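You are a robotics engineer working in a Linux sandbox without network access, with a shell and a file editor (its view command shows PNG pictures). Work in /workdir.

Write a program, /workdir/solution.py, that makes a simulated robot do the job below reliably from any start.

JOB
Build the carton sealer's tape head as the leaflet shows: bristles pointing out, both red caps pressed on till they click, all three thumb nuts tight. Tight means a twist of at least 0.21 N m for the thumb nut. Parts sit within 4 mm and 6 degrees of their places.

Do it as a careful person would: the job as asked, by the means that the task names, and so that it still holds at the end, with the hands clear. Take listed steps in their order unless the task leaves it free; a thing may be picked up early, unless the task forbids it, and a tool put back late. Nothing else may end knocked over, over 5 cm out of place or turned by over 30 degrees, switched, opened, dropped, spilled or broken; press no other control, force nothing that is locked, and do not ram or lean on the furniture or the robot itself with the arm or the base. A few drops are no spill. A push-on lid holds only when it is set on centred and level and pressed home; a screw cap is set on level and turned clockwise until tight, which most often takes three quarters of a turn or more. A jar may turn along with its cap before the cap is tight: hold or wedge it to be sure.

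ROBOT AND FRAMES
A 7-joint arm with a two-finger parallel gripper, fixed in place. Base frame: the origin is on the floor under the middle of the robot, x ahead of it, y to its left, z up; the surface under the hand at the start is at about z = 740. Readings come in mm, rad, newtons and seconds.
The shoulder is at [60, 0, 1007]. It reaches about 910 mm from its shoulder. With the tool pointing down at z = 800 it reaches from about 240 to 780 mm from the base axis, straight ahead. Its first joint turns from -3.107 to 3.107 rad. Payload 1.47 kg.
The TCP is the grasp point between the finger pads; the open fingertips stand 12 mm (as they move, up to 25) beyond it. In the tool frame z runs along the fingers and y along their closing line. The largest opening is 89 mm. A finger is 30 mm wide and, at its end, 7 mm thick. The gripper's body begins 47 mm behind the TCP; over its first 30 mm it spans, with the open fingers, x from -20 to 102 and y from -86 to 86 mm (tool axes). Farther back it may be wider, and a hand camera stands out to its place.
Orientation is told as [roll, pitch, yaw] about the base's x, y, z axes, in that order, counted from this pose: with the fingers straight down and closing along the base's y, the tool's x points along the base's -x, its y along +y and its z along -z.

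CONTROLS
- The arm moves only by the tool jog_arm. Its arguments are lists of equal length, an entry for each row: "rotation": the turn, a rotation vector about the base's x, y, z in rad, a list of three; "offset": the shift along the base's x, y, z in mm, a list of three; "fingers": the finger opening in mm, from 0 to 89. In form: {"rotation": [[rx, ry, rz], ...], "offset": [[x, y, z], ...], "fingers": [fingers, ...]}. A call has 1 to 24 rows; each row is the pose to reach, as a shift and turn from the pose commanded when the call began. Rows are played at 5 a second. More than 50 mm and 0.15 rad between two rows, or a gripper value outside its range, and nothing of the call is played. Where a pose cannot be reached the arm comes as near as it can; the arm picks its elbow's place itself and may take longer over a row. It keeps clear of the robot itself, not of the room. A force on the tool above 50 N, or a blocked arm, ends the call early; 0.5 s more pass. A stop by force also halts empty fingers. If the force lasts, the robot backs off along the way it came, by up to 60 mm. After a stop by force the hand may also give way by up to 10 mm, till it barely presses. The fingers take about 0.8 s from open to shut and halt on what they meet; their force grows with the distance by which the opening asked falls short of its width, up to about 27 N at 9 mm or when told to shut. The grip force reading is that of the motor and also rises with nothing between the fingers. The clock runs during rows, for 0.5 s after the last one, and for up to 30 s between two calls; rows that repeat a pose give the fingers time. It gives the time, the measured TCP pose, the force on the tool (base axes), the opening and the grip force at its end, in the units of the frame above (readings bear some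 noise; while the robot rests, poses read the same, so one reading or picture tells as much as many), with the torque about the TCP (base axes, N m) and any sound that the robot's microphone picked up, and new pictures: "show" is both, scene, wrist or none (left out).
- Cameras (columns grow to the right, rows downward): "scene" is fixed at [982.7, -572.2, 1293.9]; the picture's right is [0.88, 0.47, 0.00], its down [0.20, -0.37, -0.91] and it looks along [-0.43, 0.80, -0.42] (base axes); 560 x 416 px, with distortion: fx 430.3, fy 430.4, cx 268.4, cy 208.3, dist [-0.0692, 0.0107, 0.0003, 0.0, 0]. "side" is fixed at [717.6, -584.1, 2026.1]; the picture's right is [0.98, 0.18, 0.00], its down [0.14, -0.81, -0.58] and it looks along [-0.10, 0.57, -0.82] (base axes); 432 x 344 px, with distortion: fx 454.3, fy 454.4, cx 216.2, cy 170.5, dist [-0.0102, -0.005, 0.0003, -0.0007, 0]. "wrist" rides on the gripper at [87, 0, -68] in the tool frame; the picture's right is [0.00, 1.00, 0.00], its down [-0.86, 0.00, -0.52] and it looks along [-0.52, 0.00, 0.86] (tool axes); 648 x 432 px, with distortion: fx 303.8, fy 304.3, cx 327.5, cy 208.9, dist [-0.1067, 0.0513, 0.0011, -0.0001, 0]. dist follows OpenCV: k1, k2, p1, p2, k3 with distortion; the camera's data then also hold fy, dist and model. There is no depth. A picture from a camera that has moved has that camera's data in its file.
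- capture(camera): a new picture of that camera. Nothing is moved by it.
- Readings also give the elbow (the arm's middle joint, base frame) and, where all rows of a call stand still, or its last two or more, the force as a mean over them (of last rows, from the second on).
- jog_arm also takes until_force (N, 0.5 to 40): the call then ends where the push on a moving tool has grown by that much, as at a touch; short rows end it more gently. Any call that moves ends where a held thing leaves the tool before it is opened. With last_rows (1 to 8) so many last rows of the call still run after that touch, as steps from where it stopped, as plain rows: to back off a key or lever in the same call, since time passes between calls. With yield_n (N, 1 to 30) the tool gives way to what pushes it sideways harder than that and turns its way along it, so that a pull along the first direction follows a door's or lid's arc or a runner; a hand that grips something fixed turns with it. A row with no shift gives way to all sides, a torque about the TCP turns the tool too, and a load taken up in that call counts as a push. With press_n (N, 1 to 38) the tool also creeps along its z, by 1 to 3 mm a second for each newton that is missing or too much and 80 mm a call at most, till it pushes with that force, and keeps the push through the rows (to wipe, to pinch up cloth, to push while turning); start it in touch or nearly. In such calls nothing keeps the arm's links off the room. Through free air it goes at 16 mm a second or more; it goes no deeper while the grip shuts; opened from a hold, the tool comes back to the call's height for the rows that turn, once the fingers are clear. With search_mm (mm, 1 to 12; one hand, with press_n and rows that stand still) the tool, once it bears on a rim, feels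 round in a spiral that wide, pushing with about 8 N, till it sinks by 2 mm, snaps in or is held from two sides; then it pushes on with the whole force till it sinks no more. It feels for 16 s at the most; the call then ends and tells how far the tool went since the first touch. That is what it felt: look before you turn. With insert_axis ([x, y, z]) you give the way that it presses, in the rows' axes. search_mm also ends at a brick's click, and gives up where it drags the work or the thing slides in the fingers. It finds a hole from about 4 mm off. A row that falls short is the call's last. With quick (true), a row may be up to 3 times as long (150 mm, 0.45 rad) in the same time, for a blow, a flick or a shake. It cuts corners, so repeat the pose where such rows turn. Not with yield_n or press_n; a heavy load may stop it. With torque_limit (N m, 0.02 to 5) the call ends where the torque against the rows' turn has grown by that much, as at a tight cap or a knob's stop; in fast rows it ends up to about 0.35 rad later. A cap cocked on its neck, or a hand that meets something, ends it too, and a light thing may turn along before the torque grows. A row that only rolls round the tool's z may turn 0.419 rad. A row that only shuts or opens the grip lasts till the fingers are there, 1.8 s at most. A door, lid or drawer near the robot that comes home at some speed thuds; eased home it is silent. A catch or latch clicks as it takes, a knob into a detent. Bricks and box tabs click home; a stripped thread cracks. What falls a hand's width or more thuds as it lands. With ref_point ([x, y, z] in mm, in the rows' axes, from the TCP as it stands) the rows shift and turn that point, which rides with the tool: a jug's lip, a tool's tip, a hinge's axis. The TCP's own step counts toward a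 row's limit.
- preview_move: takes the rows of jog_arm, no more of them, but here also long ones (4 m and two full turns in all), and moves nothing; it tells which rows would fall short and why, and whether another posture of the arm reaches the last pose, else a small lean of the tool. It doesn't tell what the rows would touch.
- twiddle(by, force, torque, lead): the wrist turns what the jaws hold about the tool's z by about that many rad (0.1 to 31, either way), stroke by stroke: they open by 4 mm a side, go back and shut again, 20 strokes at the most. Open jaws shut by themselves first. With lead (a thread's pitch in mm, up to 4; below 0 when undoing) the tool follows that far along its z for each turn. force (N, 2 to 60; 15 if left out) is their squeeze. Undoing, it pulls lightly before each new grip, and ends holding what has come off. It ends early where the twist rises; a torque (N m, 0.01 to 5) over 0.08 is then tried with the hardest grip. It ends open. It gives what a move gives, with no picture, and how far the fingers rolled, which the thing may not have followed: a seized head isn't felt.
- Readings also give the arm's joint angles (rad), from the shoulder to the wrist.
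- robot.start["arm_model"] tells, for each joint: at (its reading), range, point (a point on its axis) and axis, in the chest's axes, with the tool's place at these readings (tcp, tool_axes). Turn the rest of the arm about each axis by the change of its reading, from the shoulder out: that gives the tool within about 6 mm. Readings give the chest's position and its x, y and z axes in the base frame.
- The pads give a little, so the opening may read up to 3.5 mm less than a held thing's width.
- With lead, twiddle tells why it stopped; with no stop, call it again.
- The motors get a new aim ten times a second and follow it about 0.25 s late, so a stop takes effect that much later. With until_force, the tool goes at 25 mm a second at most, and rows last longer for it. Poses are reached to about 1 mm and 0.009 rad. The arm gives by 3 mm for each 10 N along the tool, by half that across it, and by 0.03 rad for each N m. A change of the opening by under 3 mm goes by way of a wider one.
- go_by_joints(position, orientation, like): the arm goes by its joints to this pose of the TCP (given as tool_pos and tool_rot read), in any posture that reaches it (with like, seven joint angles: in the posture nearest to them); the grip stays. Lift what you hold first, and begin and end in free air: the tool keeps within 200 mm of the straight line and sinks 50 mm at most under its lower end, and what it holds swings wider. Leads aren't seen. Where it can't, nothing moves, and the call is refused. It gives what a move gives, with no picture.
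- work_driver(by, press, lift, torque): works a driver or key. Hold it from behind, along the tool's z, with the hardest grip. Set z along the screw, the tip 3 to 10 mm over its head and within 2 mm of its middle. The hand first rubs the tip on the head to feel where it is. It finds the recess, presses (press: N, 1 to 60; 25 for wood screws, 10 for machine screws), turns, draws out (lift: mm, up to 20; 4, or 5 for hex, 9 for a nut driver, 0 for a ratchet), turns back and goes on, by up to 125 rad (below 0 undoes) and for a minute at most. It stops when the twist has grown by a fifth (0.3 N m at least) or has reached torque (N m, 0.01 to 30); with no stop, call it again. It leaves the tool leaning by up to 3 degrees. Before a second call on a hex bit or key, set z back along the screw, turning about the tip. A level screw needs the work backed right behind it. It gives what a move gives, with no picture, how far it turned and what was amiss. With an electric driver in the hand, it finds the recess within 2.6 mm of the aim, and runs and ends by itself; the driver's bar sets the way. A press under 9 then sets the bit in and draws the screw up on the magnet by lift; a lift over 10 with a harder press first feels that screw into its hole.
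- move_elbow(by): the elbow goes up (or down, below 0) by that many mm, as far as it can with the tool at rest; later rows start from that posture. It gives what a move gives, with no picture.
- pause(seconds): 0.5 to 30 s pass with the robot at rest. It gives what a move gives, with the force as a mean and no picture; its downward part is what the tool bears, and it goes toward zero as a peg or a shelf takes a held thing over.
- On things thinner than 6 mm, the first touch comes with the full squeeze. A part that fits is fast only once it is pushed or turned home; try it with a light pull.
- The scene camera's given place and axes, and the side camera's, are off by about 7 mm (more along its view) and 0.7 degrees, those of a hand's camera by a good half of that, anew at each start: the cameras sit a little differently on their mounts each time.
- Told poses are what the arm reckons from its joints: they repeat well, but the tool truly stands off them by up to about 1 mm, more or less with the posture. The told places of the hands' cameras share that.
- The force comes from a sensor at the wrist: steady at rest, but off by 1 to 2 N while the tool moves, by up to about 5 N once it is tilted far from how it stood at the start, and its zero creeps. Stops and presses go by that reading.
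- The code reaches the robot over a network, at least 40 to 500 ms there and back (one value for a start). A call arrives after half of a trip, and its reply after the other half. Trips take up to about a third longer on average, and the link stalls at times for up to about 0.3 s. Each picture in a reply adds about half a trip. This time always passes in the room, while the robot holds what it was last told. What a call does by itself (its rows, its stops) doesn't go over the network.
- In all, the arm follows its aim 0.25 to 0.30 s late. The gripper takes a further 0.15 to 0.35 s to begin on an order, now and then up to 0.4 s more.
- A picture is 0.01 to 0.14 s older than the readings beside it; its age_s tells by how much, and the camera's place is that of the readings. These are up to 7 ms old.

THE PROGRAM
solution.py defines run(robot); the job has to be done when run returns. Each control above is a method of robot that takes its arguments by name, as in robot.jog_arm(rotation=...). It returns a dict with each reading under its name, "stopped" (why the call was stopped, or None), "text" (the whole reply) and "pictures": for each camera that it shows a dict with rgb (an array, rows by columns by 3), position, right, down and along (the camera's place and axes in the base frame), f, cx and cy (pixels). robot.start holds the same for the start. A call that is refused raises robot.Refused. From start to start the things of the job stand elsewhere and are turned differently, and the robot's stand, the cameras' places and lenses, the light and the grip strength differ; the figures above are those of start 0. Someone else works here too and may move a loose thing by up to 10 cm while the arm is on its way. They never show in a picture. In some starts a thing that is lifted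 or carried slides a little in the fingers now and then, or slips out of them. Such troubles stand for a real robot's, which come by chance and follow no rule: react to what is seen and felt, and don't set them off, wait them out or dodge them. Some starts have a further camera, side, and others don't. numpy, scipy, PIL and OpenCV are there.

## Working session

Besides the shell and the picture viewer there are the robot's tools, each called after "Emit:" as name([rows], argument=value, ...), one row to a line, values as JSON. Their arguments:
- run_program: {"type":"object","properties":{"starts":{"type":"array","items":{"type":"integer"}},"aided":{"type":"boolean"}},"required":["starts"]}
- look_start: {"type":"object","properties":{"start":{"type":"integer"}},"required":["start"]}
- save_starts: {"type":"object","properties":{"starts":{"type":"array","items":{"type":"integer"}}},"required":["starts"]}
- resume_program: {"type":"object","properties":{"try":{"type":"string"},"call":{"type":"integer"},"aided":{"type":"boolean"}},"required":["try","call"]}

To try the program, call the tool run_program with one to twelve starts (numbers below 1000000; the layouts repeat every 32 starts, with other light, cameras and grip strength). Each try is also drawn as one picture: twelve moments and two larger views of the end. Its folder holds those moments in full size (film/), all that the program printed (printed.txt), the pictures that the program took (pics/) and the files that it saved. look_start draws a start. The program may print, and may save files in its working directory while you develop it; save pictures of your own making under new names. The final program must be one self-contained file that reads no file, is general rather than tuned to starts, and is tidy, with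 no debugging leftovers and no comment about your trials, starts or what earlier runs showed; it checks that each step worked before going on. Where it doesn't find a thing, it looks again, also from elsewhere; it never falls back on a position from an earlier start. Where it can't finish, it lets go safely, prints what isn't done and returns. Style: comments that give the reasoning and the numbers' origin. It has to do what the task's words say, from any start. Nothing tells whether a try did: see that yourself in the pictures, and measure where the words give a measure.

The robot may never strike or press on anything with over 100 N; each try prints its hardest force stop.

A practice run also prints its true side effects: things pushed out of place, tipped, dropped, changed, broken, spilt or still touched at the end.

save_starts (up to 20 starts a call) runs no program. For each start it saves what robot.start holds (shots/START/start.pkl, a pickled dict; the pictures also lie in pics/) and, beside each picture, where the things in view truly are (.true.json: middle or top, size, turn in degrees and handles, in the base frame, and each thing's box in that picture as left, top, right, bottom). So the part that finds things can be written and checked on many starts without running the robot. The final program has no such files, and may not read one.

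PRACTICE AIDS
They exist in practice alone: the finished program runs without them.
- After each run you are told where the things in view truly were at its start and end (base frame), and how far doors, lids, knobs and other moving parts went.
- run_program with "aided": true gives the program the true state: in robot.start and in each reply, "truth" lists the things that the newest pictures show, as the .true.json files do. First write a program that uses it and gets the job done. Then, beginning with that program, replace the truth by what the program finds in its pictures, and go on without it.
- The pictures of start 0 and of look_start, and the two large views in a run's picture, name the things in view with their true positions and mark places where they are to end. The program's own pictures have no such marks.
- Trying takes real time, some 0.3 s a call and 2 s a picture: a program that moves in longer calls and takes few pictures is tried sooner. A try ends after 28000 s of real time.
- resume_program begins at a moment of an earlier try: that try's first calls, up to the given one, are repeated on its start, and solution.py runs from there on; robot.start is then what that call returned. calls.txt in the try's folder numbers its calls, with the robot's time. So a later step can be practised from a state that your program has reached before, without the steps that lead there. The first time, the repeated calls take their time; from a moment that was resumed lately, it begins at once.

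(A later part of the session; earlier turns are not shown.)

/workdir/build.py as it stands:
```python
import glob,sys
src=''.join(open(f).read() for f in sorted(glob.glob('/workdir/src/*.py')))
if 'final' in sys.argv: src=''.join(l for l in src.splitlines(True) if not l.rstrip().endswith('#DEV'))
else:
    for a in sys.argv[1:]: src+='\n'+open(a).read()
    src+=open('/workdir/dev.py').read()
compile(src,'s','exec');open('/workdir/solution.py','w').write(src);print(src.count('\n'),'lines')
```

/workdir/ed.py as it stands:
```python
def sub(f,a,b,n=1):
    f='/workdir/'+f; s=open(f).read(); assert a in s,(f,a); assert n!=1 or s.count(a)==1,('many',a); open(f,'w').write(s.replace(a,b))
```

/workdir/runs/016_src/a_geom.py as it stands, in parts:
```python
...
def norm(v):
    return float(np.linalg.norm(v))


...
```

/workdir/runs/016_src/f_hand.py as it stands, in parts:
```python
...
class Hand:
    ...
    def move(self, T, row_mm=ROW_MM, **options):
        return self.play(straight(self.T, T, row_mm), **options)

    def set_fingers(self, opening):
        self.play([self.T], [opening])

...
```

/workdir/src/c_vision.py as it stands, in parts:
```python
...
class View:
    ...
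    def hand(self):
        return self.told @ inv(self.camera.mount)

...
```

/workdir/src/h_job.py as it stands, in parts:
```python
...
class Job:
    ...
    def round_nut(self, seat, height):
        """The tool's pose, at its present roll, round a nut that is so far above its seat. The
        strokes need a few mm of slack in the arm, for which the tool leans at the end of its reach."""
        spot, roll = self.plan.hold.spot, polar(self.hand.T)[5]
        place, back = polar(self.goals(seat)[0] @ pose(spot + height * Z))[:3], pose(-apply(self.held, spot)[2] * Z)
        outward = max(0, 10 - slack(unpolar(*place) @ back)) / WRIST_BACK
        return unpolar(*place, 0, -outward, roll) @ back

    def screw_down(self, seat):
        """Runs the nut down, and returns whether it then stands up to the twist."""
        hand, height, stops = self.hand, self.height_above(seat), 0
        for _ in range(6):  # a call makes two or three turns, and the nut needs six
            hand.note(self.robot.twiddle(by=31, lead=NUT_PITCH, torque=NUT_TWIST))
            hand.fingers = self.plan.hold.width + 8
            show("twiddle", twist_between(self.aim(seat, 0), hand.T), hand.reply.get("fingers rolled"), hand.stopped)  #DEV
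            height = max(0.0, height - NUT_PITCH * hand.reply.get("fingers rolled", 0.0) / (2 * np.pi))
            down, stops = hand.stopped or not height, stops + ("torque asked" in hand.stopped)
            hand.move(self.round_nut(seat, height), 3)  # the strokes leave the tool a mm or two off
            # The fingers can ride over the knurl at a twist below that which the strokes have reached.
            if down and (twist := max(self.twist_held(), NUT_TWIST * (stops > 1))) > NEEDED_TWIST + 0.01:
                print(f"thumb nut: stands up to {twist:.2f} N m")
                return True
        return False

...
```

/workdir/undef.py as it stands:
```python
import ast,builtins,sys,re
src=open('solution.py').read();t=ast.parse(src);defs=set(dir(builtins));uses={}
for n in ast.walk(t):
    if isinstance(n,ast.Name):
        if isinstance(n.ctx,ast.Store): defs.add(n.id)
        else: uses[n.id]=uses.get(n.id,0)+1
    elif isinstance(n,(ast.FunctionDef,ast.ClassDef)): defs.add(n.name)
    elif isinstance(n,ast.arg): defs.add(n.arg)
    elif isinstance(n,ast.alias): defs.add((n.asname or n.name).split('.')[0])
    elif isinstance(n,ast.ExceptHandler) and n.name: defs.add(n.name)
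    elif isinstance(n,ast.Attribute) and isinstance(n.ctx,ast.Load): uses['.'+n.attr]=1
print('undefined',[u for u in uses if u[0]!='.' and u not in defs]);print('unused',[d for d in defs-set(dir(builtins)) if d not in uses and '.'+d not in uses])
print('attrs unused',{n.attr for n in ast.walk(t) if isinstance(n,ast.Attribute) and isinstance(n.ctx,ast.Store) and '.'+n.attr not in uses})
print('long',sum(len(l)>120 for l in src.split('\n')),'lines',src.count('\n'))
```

```bash
cd /workdir; export OMP_NUM_THREADS=1 OPENBLAS_NUM_THREADS=1; cat > /tmp/e.py <<'E'
import sys; sys.path.insert(0,'/workdir')
from ed import sub
f='src/h_job.py'
sub(f,'''        for _ in range(6):  # a call makes two or three turns, and the nut needs six
''','''        if norm((self.round_nut(seat, height) - hand.T)[:2, 3]) > 3.5:  # it has slid off the axis of the strokes
            hand.set_fingers(self.plan.hold.width + 8)
            hand.move(self.round_nut(seat, height), 3)
        for _ in range(6):  # a call makes two or three turns, and the nut needs six
''')
E
python3 /tmp/e.py; cat src/d_search.py src/e_scene.py
```

```text
# ----------------------------------------------------------------------------------------
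# Rough poses: a model's silhouette is slid over the colour classes of several views.
# ----------------------------------------------------------------------------------------

SHOULDER = np.array([60.0, 0.0, 1007.0])  # from the data sheet
CELL = 4.0                                # mm in the bench's map: a quarter of the narrowest part
MAP = np.stack(np.meshgrid(np.arange(-300, 1300, CELL), np.arange(-1100, 1100, CELL), indexing="ij"), -1)
MAP_RADIUS = np.linalg.norm(MAP - SHOULDER[:2], axis=2)
FIXTURES = [LEAFLET, BIN, BOARD]
# All that is to be found, the large things first, as they would pass for small ones of their
# colour. Shapes that look alike are in one group and compete for each patch.
INVENTORY = [[LEAFLET], [BIN], [PLATE, COVER], [BOARD], [ARM] * 2, [BRUSH], [LINK], [RUBBER] * 2 + [CAP] * 2,
             [BRASS] + [NUT] * 3, [GUIDE] * 2, [SPACER] * 3]
# Least rating of a find. A part in plain view rates 0.75 to 0.95, and a patch of glare up to 0.6.
# Less is asked of fixtures, whose models are rough, and of a part that may be half hidden.
FOUND, BARELY_FOUND = 0.66, 0.58
# Stages of the search for a fallen part, each about as much work: poses, rounds, surface points, mm a step.
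SWARM = [(3000, 6, 40, 6), (800, 16, 60, 4), (200, 40, 120, 2.5), (50, 60, 240, 1)]
DICE = np.random.default_rng(0)


def cell_of(point):
    return tuple(np.clip(np.round((point[:2] - MAP[0, 0]) / CELL).astype(int), 0, np.array(MAP.shape[:2]) - 1))


class Search:
    """Looks for things in some views. What is known is blanked out of them. fallen: the shapes
    that may lie any way up. props: points on all that these may lie on or lean against."""

    def __init__(self, views, known=(), fallen=(), props=None):
        self.views, self.known, self.fallen, self.props = views, [], fallen, props
        self.colours = [view.colours_past_fingers() for view in views]
        self.pixels = {}
        for thing in known:
            self.accept(thing)

    def accept(self, thing):
        """Blanks out a thing's own colours, and the black and pale of its bores, pins and glare."""
        self.known.append(thing)
        for view, colours in zip(self.views, self.colours):
            blank = view.silhouette(thing.shape.solids, thing.T, 8 if thing.shape is BIN else 2)
            if thing.shape is not LEAFLET:  # whose print has every colour
                blank[blank] = np.isin(colours[blank], thing.shape.colours + [BLACK, PALE] * (thing.shape is not BOARD))
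            if blank.any() and thing.shape not in FIXTURES and any(BLACK in shape.colours for shape in self.fallen):
                blank &= ~black_on(view, thing)
            colours[blank] = UNSEEN

    def share(self, classes, height, quorum=1):
        """Map of the share of the views, counted as quorum at least, that show one of these
        classes at that height; nan where none shows anything."""
        if height not in self.pixels:
            points = np.dstack([MAP[::5, ::5] + 2 * CELL, np.full(MAP[::5, ::5].shape[:2], BENCH + height)])
            self.pixels[height] = [cv2.resize(view.project(points).astype(np.float32), None, fx=5, fy=5)
                                   for view in self.views]
        seen = np.array([cv2.remap(c, p, None, cv2.INTER_NEAREST) for c, p in zip(self.colours, self.pixels[height])])
        count = (seen != UNSEEN).sum(0)
        return np.isin(np.arange(WOOD + 1), classes)[seen].sum(0) / np.where(count, np.maximum(count, quorum), np.nan)

    def bench(self):
        """Map of the bench top: the hull of the large stretches of mat."""
        labels, count = ndimage.label(ndimage.binary_opening(self.share([MAT], 0) > 0.5, iterations=3))
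        sizes = np.bincount(labels.ravel())[1:]
        hull = np.zeros(labels.shape, np.uint8)
        if count:
            fill_hull(hull, np.argwhere(np.isin(labels, 1 + np.flatnonzero(sizes > 0.05 * sizes.max())))[:, ::-1], 1)
        return hull > 0

    def spots(self, shape, region, levels):
        """Places in the region where there is enough of the shape's colour. Those come first on which
        several views agree and which have other colours round them, unlike the edge of the floor."""
        body, quorum = 7 if shape.height < 35 or shape.radius > 60 else 20, min(len(self.views), 3)
        share = np.max([np.nan_to_num(self.share(shape.colours[:1], level + body, quorum)) for level in levels], axis=0)
        width = np.ptp(shape.solids[0].hull[:, :2], axis=0).min() / CELL
        own = cv2.GaussianBlur(share * region, (0, 0), width / 4)
        round_about = cv2.blur(share, (int(4 * shape.radius / CELL),) * 2)
        merit, spots = (own > 0.25 / quorum) * own * (1 - round_about), []
        while merit.max() > 0 and len(spots) < 14:
            row, column = np.unravel_index(merit.argmax(), merit.shape)
            spots.append(MAP[row, column])
            cv2.circle(merit, (int(column), int(row)), int(max(0.8 * shape.radius, 20) / CELL), 0, -1)
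        return spots

    def match(self, shape, rest, spot):
        """The best pose of a shape in one way of resting near a spot. Views and silhouettes
        are thrown onto a level plane, where a shift of the thing shifts its silhouette."""
        cell = max(1.5, shape.radius / 22)
        level = BENCH + min(apply(rest, shape.solids[0].hull.mean(0))[2], rest[2, 3] + 40)
        half, play = int(1.5 * shape.radius / cell) + 3, int(0.9 * shape.radius / cell)
        steps = cell * np.arange(-half - play, half + play + 1)
        plane = np.stack(np.meshgrid(spot[0] + steps, spot[1] + steps, level), -1)[:, :, 0]
        core = plane[half:-half:play - 1, half:-half:play - 1]
        tiles = [(view.T[:3, 3], cv2.remap(colours, view.project(plane).astype(np.float32), None, cv2.INTER_NEAREST))
                 for view, colours in zip(self.views, self.colours) if view.shows(core)]
        tiles.sort(key=lambda tile: -np.isin(tile[1][half:-half, half:-half], shape.colours).sum())
        layers = [(eye, [np.isin(tile, c).astype(np.float32) for c in (shape.colours, [BLACK], range(1, WOOD + 1))])
                  for eye, tile in tiles[:4]]
        turns = 1 if shape.round and abs(rest[2, 2]) > 0.9 else 18 if shape in (*TUBES, LINK, BOARD) else 36
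        best = (-np.inf, None)
        for yaw in np.radians(10) * np.arange(turns if layers else 0):
            T = pose(turn=yaw * Z) @ rest
            T = shifted(T, np.r_[spot - apply(T, shape.middle)[:2], BENCH])
            gain = 0
            for eye, (own, black, seen) in layers:
                drawn = np.zeros((2 * half + 1,) * 2, np.uint8)
                for solid in shape.painted:
                    rays = apply(T, solid.hull) - eye
                    flat = eye[:2] + rays[:, :2] * (level - eye[2]) / np.minimum(rays[:, 2:], -20)
                    fill_hull(drawn, (flat - spot) / cell + half, 1 if solid.colour in shape.colours else 2)
                ring = grown(drawn > 0, 2) - (drawn > 0)
                for layer, template in ((own, 2.0 * (drawn == 1) + (drawn == 2) - 0.7 * ring),
                                        (black, 2.0 * (drawn == 2)), (seen, -1.0 * (drawn > 0))):
                    if template.any():
                        gain = gain + cv2.matchTemplate(layer, template.astype(np.float32), cv2.TM_CCORR)
            if np.ndim(gain) and gain.max() > best[0]:
                row, column = np.unravel_index(gain.argmax(), gain.shape)
                best = (gain.max(), shifted(T, (cell * (column - play), cell * (row - play), 0)))
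        return best[1]

    def nearest(self, point):
        """The four nearest views of a point, each with its colours."""
        layers = [(view, colours) for view, colours in zip(self.views, self.colours) if view.shows(point)]
        return sorted(layers, key=lambda layer: norm(layer[0].T[:3, 3] - point))[:4]

    def tumbled(self, shape, spot):
        """The poses near a spot, any way up, in which a shape covers the most of its own colours
        and the least of others."""
        centre = np.r_[spot, BENCH + 30]
        layers = [(view, (2 * np.isin(colours, shape.colours) - (colours != UNSEEN)).astype(np.float32))
                  for view, colours in self.nearest(centre)]
        points, normals = surface_samples([s for s in shape.painted if s.colour in shape.colours], 240, DICE)
        points -= shape.middle

        def merit(view, image, middles, turns, samples):
            facing = np.abs(unit(view.T[:3, 3] - centre) @ turns @ normals[:samples].T)
            return (facing * view.sample(image, points[:samples] @ turns.swapaxes(1, 2) + middles[:, None])).sum(1)

        return swarm(shape, layers, merit, seeds_near(spot, 30, layers), points)

    def traced(self, shape, spot):
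        """The poses of a tube within 130 mm of a spot, any way up, in which its outline follows
        the most edges that nothing known accounts for. That finds it on its own colour too."""
        layers = [(view, view.stray_edges(self.known, shape.colours)) for view, _ in self.nearest(np.r_[spot, BENCH])]
        # Its outline for an eye above its top end and on the side of its x axis.
        body, eye = shape.solids[0], np.array([200.0, 0.0, 200.0])
        edges = np.vstack([body.contour(eye), *(rim[rim[:, 2] > 10] for rim in (body.rims, shape.edges))])
        edges = DICE.permutation(np.unique(edges, axis=0)) - np.r_[shape.middle, 0, 0, 0]

        def merit(view, image, middles, turns, samples):
            sight = view.T[:3, 3] - middles
            z = turns[:, :, 2] * np.sign((turns[:, :, 2] * sight).sum(1, keepdims=True))
            y = unit(np.cross(z, sight))
            axes = np.stack([np.cross(y, z), y, z], 1)
            places = edges[:samples, :3] @ axes + middles[:, None]
            run = (view.project(places + edges[:samples, 3:] @ axes) - view.project(places)) @ [1, 1j]
            return (np.abs(run) * (view.sample(image, places) @ [1, 1j] * np.exp(-2j * np.angle(run))).real).sum(1)

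        busy = [(view, np.sqrt(cv2.GaussianBlur(np.linalg.norm(image, axis=2), (0, 0), 6))) for view, image in layers]
        return swarm(shape, layers, merit, seeds_near(spot, 130, busy), (shape.middle * [[1], [-1]]))

    def likeness(self, thing):
        """How well the thing's silhouette is filled with its colour, less what spills over;
        nan unless some view shows most of it."""
        counts, most = np.zeros(4), 0.0
        for view, colours in zip(self.views, self.colours):
            pixels = view.project(apply(thing.T, thing.shape.skin[::7]))
            inside = view.inside(pixels, 0)
            if inside.any():
                left, top, right, bottom = np.r_[np.maximum(pixels.min(0) - 12, 0), pixels.max(0) + 12].astype(int)
                window = np.s_[top:bottom, left:right]
                body, colours = view.silhouette(thing.shape.painted, thing.T)[window], colours[window]
                ring = colours[grown(body, 4) > grown(body, 1)]
                inner = colours[body & (colours != UNSEEN)]
                filled = np.isin(inner, thing.shape.colours).sum()
                if BLACK not in thing.shape.colours:  # bores, bristles and the knob are dark
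                    filled += min((inner == BLACK).sum(), 0.25 * filled)
                spilt = np.isin(ring, thing.shape.colours).sum()
                counts += [filled, len(inner), spilt, max((ring != UNSEEN).sum(), len(ring) / 2)]
                most = max(most, inside.mean() * len(inner) / max(body.sum(), 1))
        if most < (0.15 if thing.shape in FIXTURES else 0.55):
            return np.nan
        return counts[0] / counts[1] - 0.5 * counts[2] / max(counts[3], 1)

    def settle(self, thing, leaning=False):
        """Fits a roughly placed thing to the edges and rates the result, 1 being perfect."""
        if thing.shape is BIN:  # its model is only an envelope
            return self.likeness(thing)
        views = [view for view in self.views if view.shows(apply(thing.T, thing.shape.hull))]
        reaches = [r for r in (30, 30, 20, 20, 14, 10, 7, 5, 3, 2, 2) if r <= 5 + thing.shape.radius / 10]
        edges_found = locate(thing, views, self.known, resting_doubt(thing, leaning), reaches=reaches)
        return (edges_found + self.likeness(thing)) / 2

    def supported(self, thing):
        """A fallen part has to rest on the bench or on something else. As laid out, a roller or
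        spacer stands higher than the bench just where the peg board is."""
        if thing.shape in self.fallen:
            height, props = height_of(thing), apply(inv(thing.T), self.props)
            return abs(height) < 2 or height > 0 and min(s.distance(props).min() for s in thing.shape.solids) < 5
        if thing.shape not in TUBES or lean(thing.T) > 0.5:
            return True
        return any(overlap(thing, t) for t in self.known if t.shape is BOARD) == (thing.T[2, 3] > BENCH + 1)

    def resting(self, shape, region):
        """Rated poses in which a shape rests on something level. It may have fallen on the side plate."""
        fallen = shape in self.fallen
        for level in shape.levels + (DECK,) * fallen:
            rests = shape.rests if fallen and level <= DECK or shape in TUBES and not level else shape.rests[:1]
            for spot, rest in itertools.product(self.spots(shape, region, [level]), rests):
                thing = Thing(shape, self.match(shape, shifted(rest, level * Z), spot))
                if thing.T is not None and (shape in FIXTURES or region[cell_of(thing.middle)]):
                    if self.likeness(thing) > 0.35 and self.supported(thing):
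                        yield self.settle(thing), thing

    def leaning(self, shape, region, spot):
        """Rated poses of a fallen part near a spot, any way up."""
        things = [Thing(shape, T) for T in self.tumbled(shape, spot)]
        rated = [(self.settle(t, True), t) for t in things if region[cell_of(t.middle)] and self.likeness(t) > 0.35]
        rated = [pair for pair in rated if pair[0] > 0.5]
        # The edges may have caught on their neighbours, so the best pose is shaken and fitted again.
        for twist in np.vstack([np.eye(6), -np.eye(6)]) * np.repeat([3, 5 / shape.radius], 3) if rated else ():
            best = max(rated, key=lambda pair: pair[0])[1].T @ pose(shape.middle)
            thing = Thing(shape, nudged(best, twist) @ pose(-shape.middle))
            rated.append((self.settle(thing, True), thing))
        # More freedom always fits a little better, so these poses are marked down.
        return [(rating - 0.03, t) for rating, t in rated if self.supported(t)]

    def candidates(self, shape, region):
        """Rated poses. The search for a fallen part goes by chance, so it gets up to three goes."""
        rated = list(self.resting(shape, region))
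        spots = self.spots(shape, region, (0, 15, 30, 50, COVER_TOP))[:6] if shape in self.fallen else []
        for _ in range(3):
            rated += [pair for spot in spots for pair in self.leaning(shape, region, spot)]
            if any(rating > FOUND + 0.06 for rating, _ in rated):
                break
        return rated

    def find(self, wanted, region, allowance=0.0):
        """Finds up to one thing for each shape in the list. Each round of finds is blanked out,
        so that fainter spots get their turn. The allowance is added to each rating."""
        rated = [(rating, thing) for shape in dict.fromkeys(wanted) for rating, thing in self.candidates(shape, region)
                 if rating + allowance > (BARELY_FOUND if shape in FIXTURES else FOUND)]
        found, wanted = [], list(wanted)
        for rating, thing in sorted(rated, key=lambda pair: -pair[0]):
            clash = pierces if thing.shape in self.fallen else collide
            if thing.shape in wanted and self.likeness(thing) > 0.3 and not any(clash(thing, t) for t in self.known):
                thing.rating = rating  #DEV
                wanted.remove(thing.shape)
                found.append(thing)
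                self.accept(thing)
                if thing.shape in self.fallen:  # it has drawn the search away from any other
                    break
        self.rated = rated  #DEV
        return found + self.find(wanted, region, allowance) if found and wanted else found


def seeds_near(spot, mm, layers):
    """Points over the bench round a spot, each the best of several by the views' images."""
    points = np.r_[spot, BENCH] + DICE.uniform((-mm, -mm, 0), (mm, mm, 110), (SWARM[0][0], mm, 3))
    votes = sum((view.sample(image, points) for view, image in layers), np.zeros(points.shape[:2]))
    return points[np.arange(len(points)), votes.argmax(1)]


def swarm(shape, layers, merit, seeds, anchors):
    """Lets poses climb by their merit in the views' images, in ever finer steps, and returns the
    best ten. Each begins with one of the anchors, points told from the shape's middle, on a seed."""
    turns = Rotation.random(len(seeds), DICE).as_matrix()
    middles = seeds - np.einsum("nij,nj->ni", turns, DICE.choice(anchors, len(seeds)))
    for count, rounds, samples, stride in SWARM:
        stride *= max(1, shape.radius / 45)
        blurred = [(view, cv2.GaussianBlur(image, (0, 0), 0.6 * stride)) for view, image in layers]
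        turns, middles, scores = turns[:count], middles[:count], np.full(count, -np.inf)
        for scale in [0] + [stride] * rounds:
            steps = scale * DICE.normal(size=(count, 6)) * DICE.random((count, 1))
            new_turns = Rotation.from_rotvec(2 * steps[:, 3:] / shape.radius).as_matrix() @ turns
            new_middles = middles + steps[:, :3]
            new_scores = sum((merit(*layer, new_middles, new_turns, samples) for layer in blurred), np.zeros(count))
            better = new_scores > scores
            turns[better], middles[better] = new_turns[better], new_middles[better]
            scores = np.maximum(scores, new_scores)
        turns, middles = turns[np.argsort(-scores)], middles[np.argsort(-scores)]
    poses = []
    for T in (pose(middle, turn) @ pose(-shape.middle) for middle, turn in zip(middles, turns)):
        if len(poses) < 10 and not any(same_pose(shape, T, other, 4, 0.2) for other in poses):
            poses.append(T)
    return poses


def black_on(view, thing):
    """The pixels that may be a black part which has fallen on a thing. On a pale plate it has to
    be darker than the shadows."""
    pixels = view.colours == BLACK
    if thing.shape in (PLATE, COVER):
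        pixels &= view.rgb.sum(2) < 0.45 * np.median(view.rgb[view.silhouette(thing.shape.solids, thing.T, 2)].sum(1))
    return pixels & ~view.silhouette([s for s in thing.shape.solids if s.colour in (None, BLACK)], thing.T, 2)


def same_pose(shape, A, B, mm, rad):
    """Whether a shape looks the same in two poses."""
    axes = slice(2 if shape.round else 0, 3)
    turn = min(np.linalg.norm((A @ flip - B)[:3, axes], axis=0).max() for flip in shape.flips)
    return norm(apply(A, shape.middle) - apply(B, shape.middle)) < mm and turn < rad


def height_of(thing):
    """How far a thing's lowest point is above the bench."""
    return apply(thing.T, np.vstack([thing.shape.hull, thing.shape.edges[:, :3]]))[:, 2].min() - BENCH


def resting_doubt(thing, leaning=False):
    """A thing at rest can only be shifted and turned on the bench, unless it leans on something,
    as the cover plate often does on its wooden rest."""
    return (10, 10, 15, 0.3, 0.3, 0.2) if leaning or thing.shape is COVER else (10, 10, 0.05, 1e-4, 1e-4, 0.2)


def overlap(a, b):
    """Whether two things' bodies overlap as seen from above: no direction parts them."""
    directions = circle(0, 0, 0, 12)[:, :3] / 12
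    one, other = (apply(t.T, t.shape.solids[0].hull) @ directions.T for t in (a, b))
    return (one.max(0) - other.min(0)).min() > 3


def collide(a, b):
    """Whether two finds rule each other out. As laid out, only the peg board has things on it."""
    return overlap(a, b) and BOARD not in (a.shape, b.shape)


def gap_between(a, b):
    """How far a is from b, bare pins aside, or below zero, how deep it is in b."""
    points = apply(inv(b.T) @ a.T, np.vstack([a.shape.skin, a.shape.solids[0].hull.mean(0)]))
    return min(solid.distance(points).min() for solid in b.shape.painted)


def pierces(a, b):
    """Whether two finds rule each other out, if a has fallen and so may lie on anything. The
    cover plate's windows let other things through."""
    return gap_between(a, b) < -2.8 and COVER not in (a.shape, b.shape)


# ----------------------------------------------------------------------------------------
# What is where.
# ----------------------------------------------------------------------------------------

class Scene:
    def __init__(self):
        self.things = []
        self.fallen = set()  # the shapes of which a part has fallen
        self.last_seen = {}  # for a shape: where a part of it went missing
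        self.top, self.mat, self.wood = (np.zeros(MAP.shape[:2], bool) for _ in range(3))

    def all(self, shape):
        return [thing for thing in self.things if thing.shape is shape]

    def loose(self, shape):
        return [thing for thing in self.all(shape) if not thing.mounted]

    def missing(self, group):
        return [shape for shape in dict.fromkeys(group) for _ in range(group.count(shape) - len(self.all(shape)))]

    def neighbours(self, things, mm):
        """The other loose parts within so many mm of some things, the nearest first."""
        gaps = {other: min(gap_between(other, thing) for thing in things) for other in self.things
                if not other.mounted and other.shape not in FIXTURES and other not in things}
        return sorted((other for other in gaps if gaps[other] < mm), key=gaps.get)

    def forget(self, thing):
        if thing in self.things:
            self.things.remove(thing)
            self.last_seen[thing.shape] = thing.middle

    def update(self, views, allowance=0.0):
        """Checks the loose parts that these views show, since someone may have moved them, and
        looks for whatever is missing."""
        for thing in [t for t in self.things if not t.mounted and t.shape not in FIXTURES]:
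            if any(view.inside(view.project(thing.middle), 20) for view in views):
                screens = [t for t in self.things if any(may_hide(t, thing, view.T[:3, 3]) for view in views)]
                likeness = Search(views, screens).likeness(thing)
                # Glare can take a part's colour, but not its edges.
                if likeness < 0.1 or likeness < 0.55 and fit(thing, views, self.things, resting_doubt(thing)) < 0.7:
                    show("  gone:", thing.shape.name, thing.middle.round(), round(likeness, 2))  #DEV
                    self.forget(thing)
        search = Search(views, self.things, self.fallen & set(self.missing(sum(INVENTORY, []))), self.obstacles())
        if len(views) > 1:
            self.top |= search.bench()
        inner = ndimage.binary_erosion(self.top, iterations=2)
        for group in INVENTORY:
            # One view tells neither how a fallen part lies nor where a large fixture stands.
            if self.missing(group) and (len(views) > 1 or not {*FIXTURES, *self.fallen} & set(self.missing(group))):
                # A fallen part may overhang the bench's edge, but the floor passes for a pale or black one.
                astray = self.fallen & set(self.missing(group)) and group[0].colours[0] not in (PALE, BLACK)
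                region = ndimage.binary_dilation(self.top, iterations=3) if astray else inner
                reach = np.inf if group[0] in FIXTURES else 1000  # no part is laid out beyond the arm's 910 mm
                found = search.find(self.missing(group), region & (MAP_RADIUS < reach), allowance)
                self.things += found
                show("  found:", [(t.shape.name[:7], *t.middle.round().astype(int).tolist(), round(lean(t.T), 2), round(float(t.rating), 2)) for t in found])  #DEV
        for known, share in ((self.mat, search.share([MAT], 0)), (self.wood, search.share([WOOD], REST_HEIGHT))):
            known[~np.isnan(share)] = share[~np.isnan(share)] > 0.5

    def obstacles(self, but=None):
        """Points on everything that the hand could hit. The wooden rests are taken 3 mm low, as
        the fingertips have to come within 1 mm of them for the link bar."""
        rests = MAP[ndimage.binary_opening(self.wood & self.top, np.ones((2, 2)))]
        return np.vstack([np.c_[rests, np.full(len(rests), BENCH + z)] for z in (REST_HEIGHT / 2, REST_HEIGHT - 3)]
                         + [apply(t.T, t.shape.skin) for t in self.things if t is not but])

    def free_spots(self, thing):
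        """The roomiest places on the bare mat within easy reach."""
        taken = (~ndimage.binary_closing(self.mat, iterations=2) | ~self.top).astype(np.uint8)
        for other in [thing] + [t for t in self.things if t is not thing]:
            cells = (apply(other.T, other.shape.hull)[:, :2] - MAP[0, 0]) / CELL
            fill_hull(taken, cells[:, ::-1], int(other is not thing))
        room, awkward = CELL * ndimage.distance_transform_edt(taken == 0), np.abs(MAP_RADIUS - 495)
        merit = (np.minimum(room, 120) - 0.1 * awkward) * (awkward < 165) * (room > 0.6 * thing.shape.radius + 15)
        spots = []
        while len(spots) < 3 and merit.max() > 0:
            spots.append(MAP[np.unravel_index(merit.argmax(), merit.shape)])
            merit[np.linalg.norm(MAP - spots[-1], axis=2) < 120] = 0
        return spots


def clearance(T, opening, points, load=None):
    """How far the hand at T, with a load given as (shape, pose in the tool frame), stays from
    the points and from the bench, up to 30 mm."""
    local = apply(inv(T), points[np.abs(points - apply(T, -100 * Z)).max(1) < 260])
    gaps = [30.0, min(apply(T, solid.hull)[:, 2].min() for solid in BODY) - BENCH]
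    for solid in finger_solids(round(opening)) + BODY:
        near = local[((local > solid.hull.min(0) - 30) & (local < solid.hull.max(0) + 30)).all(1)]
        gaps.append(solid.distance(near).min(initial=30))
    if load:
        gaps.append(load[0].bounds.distance(apply(inv(load[1]), local)).min(initial=30))
    return min(gaps)
```

```bash
cd /workdir; export OMP_NUM_THREADS=1 OPENBLAS_NUM_THREADS=1; python3 build.py final; python3 undef.py; grep -n -E "DEV|show\(" solution.py; awk 'length>120' solution.py | head; cp -r src runs/019_src
```

```text
2014 lines
undefined []
unused ['_']
attrs unused set()
long 0 lines 2014
```

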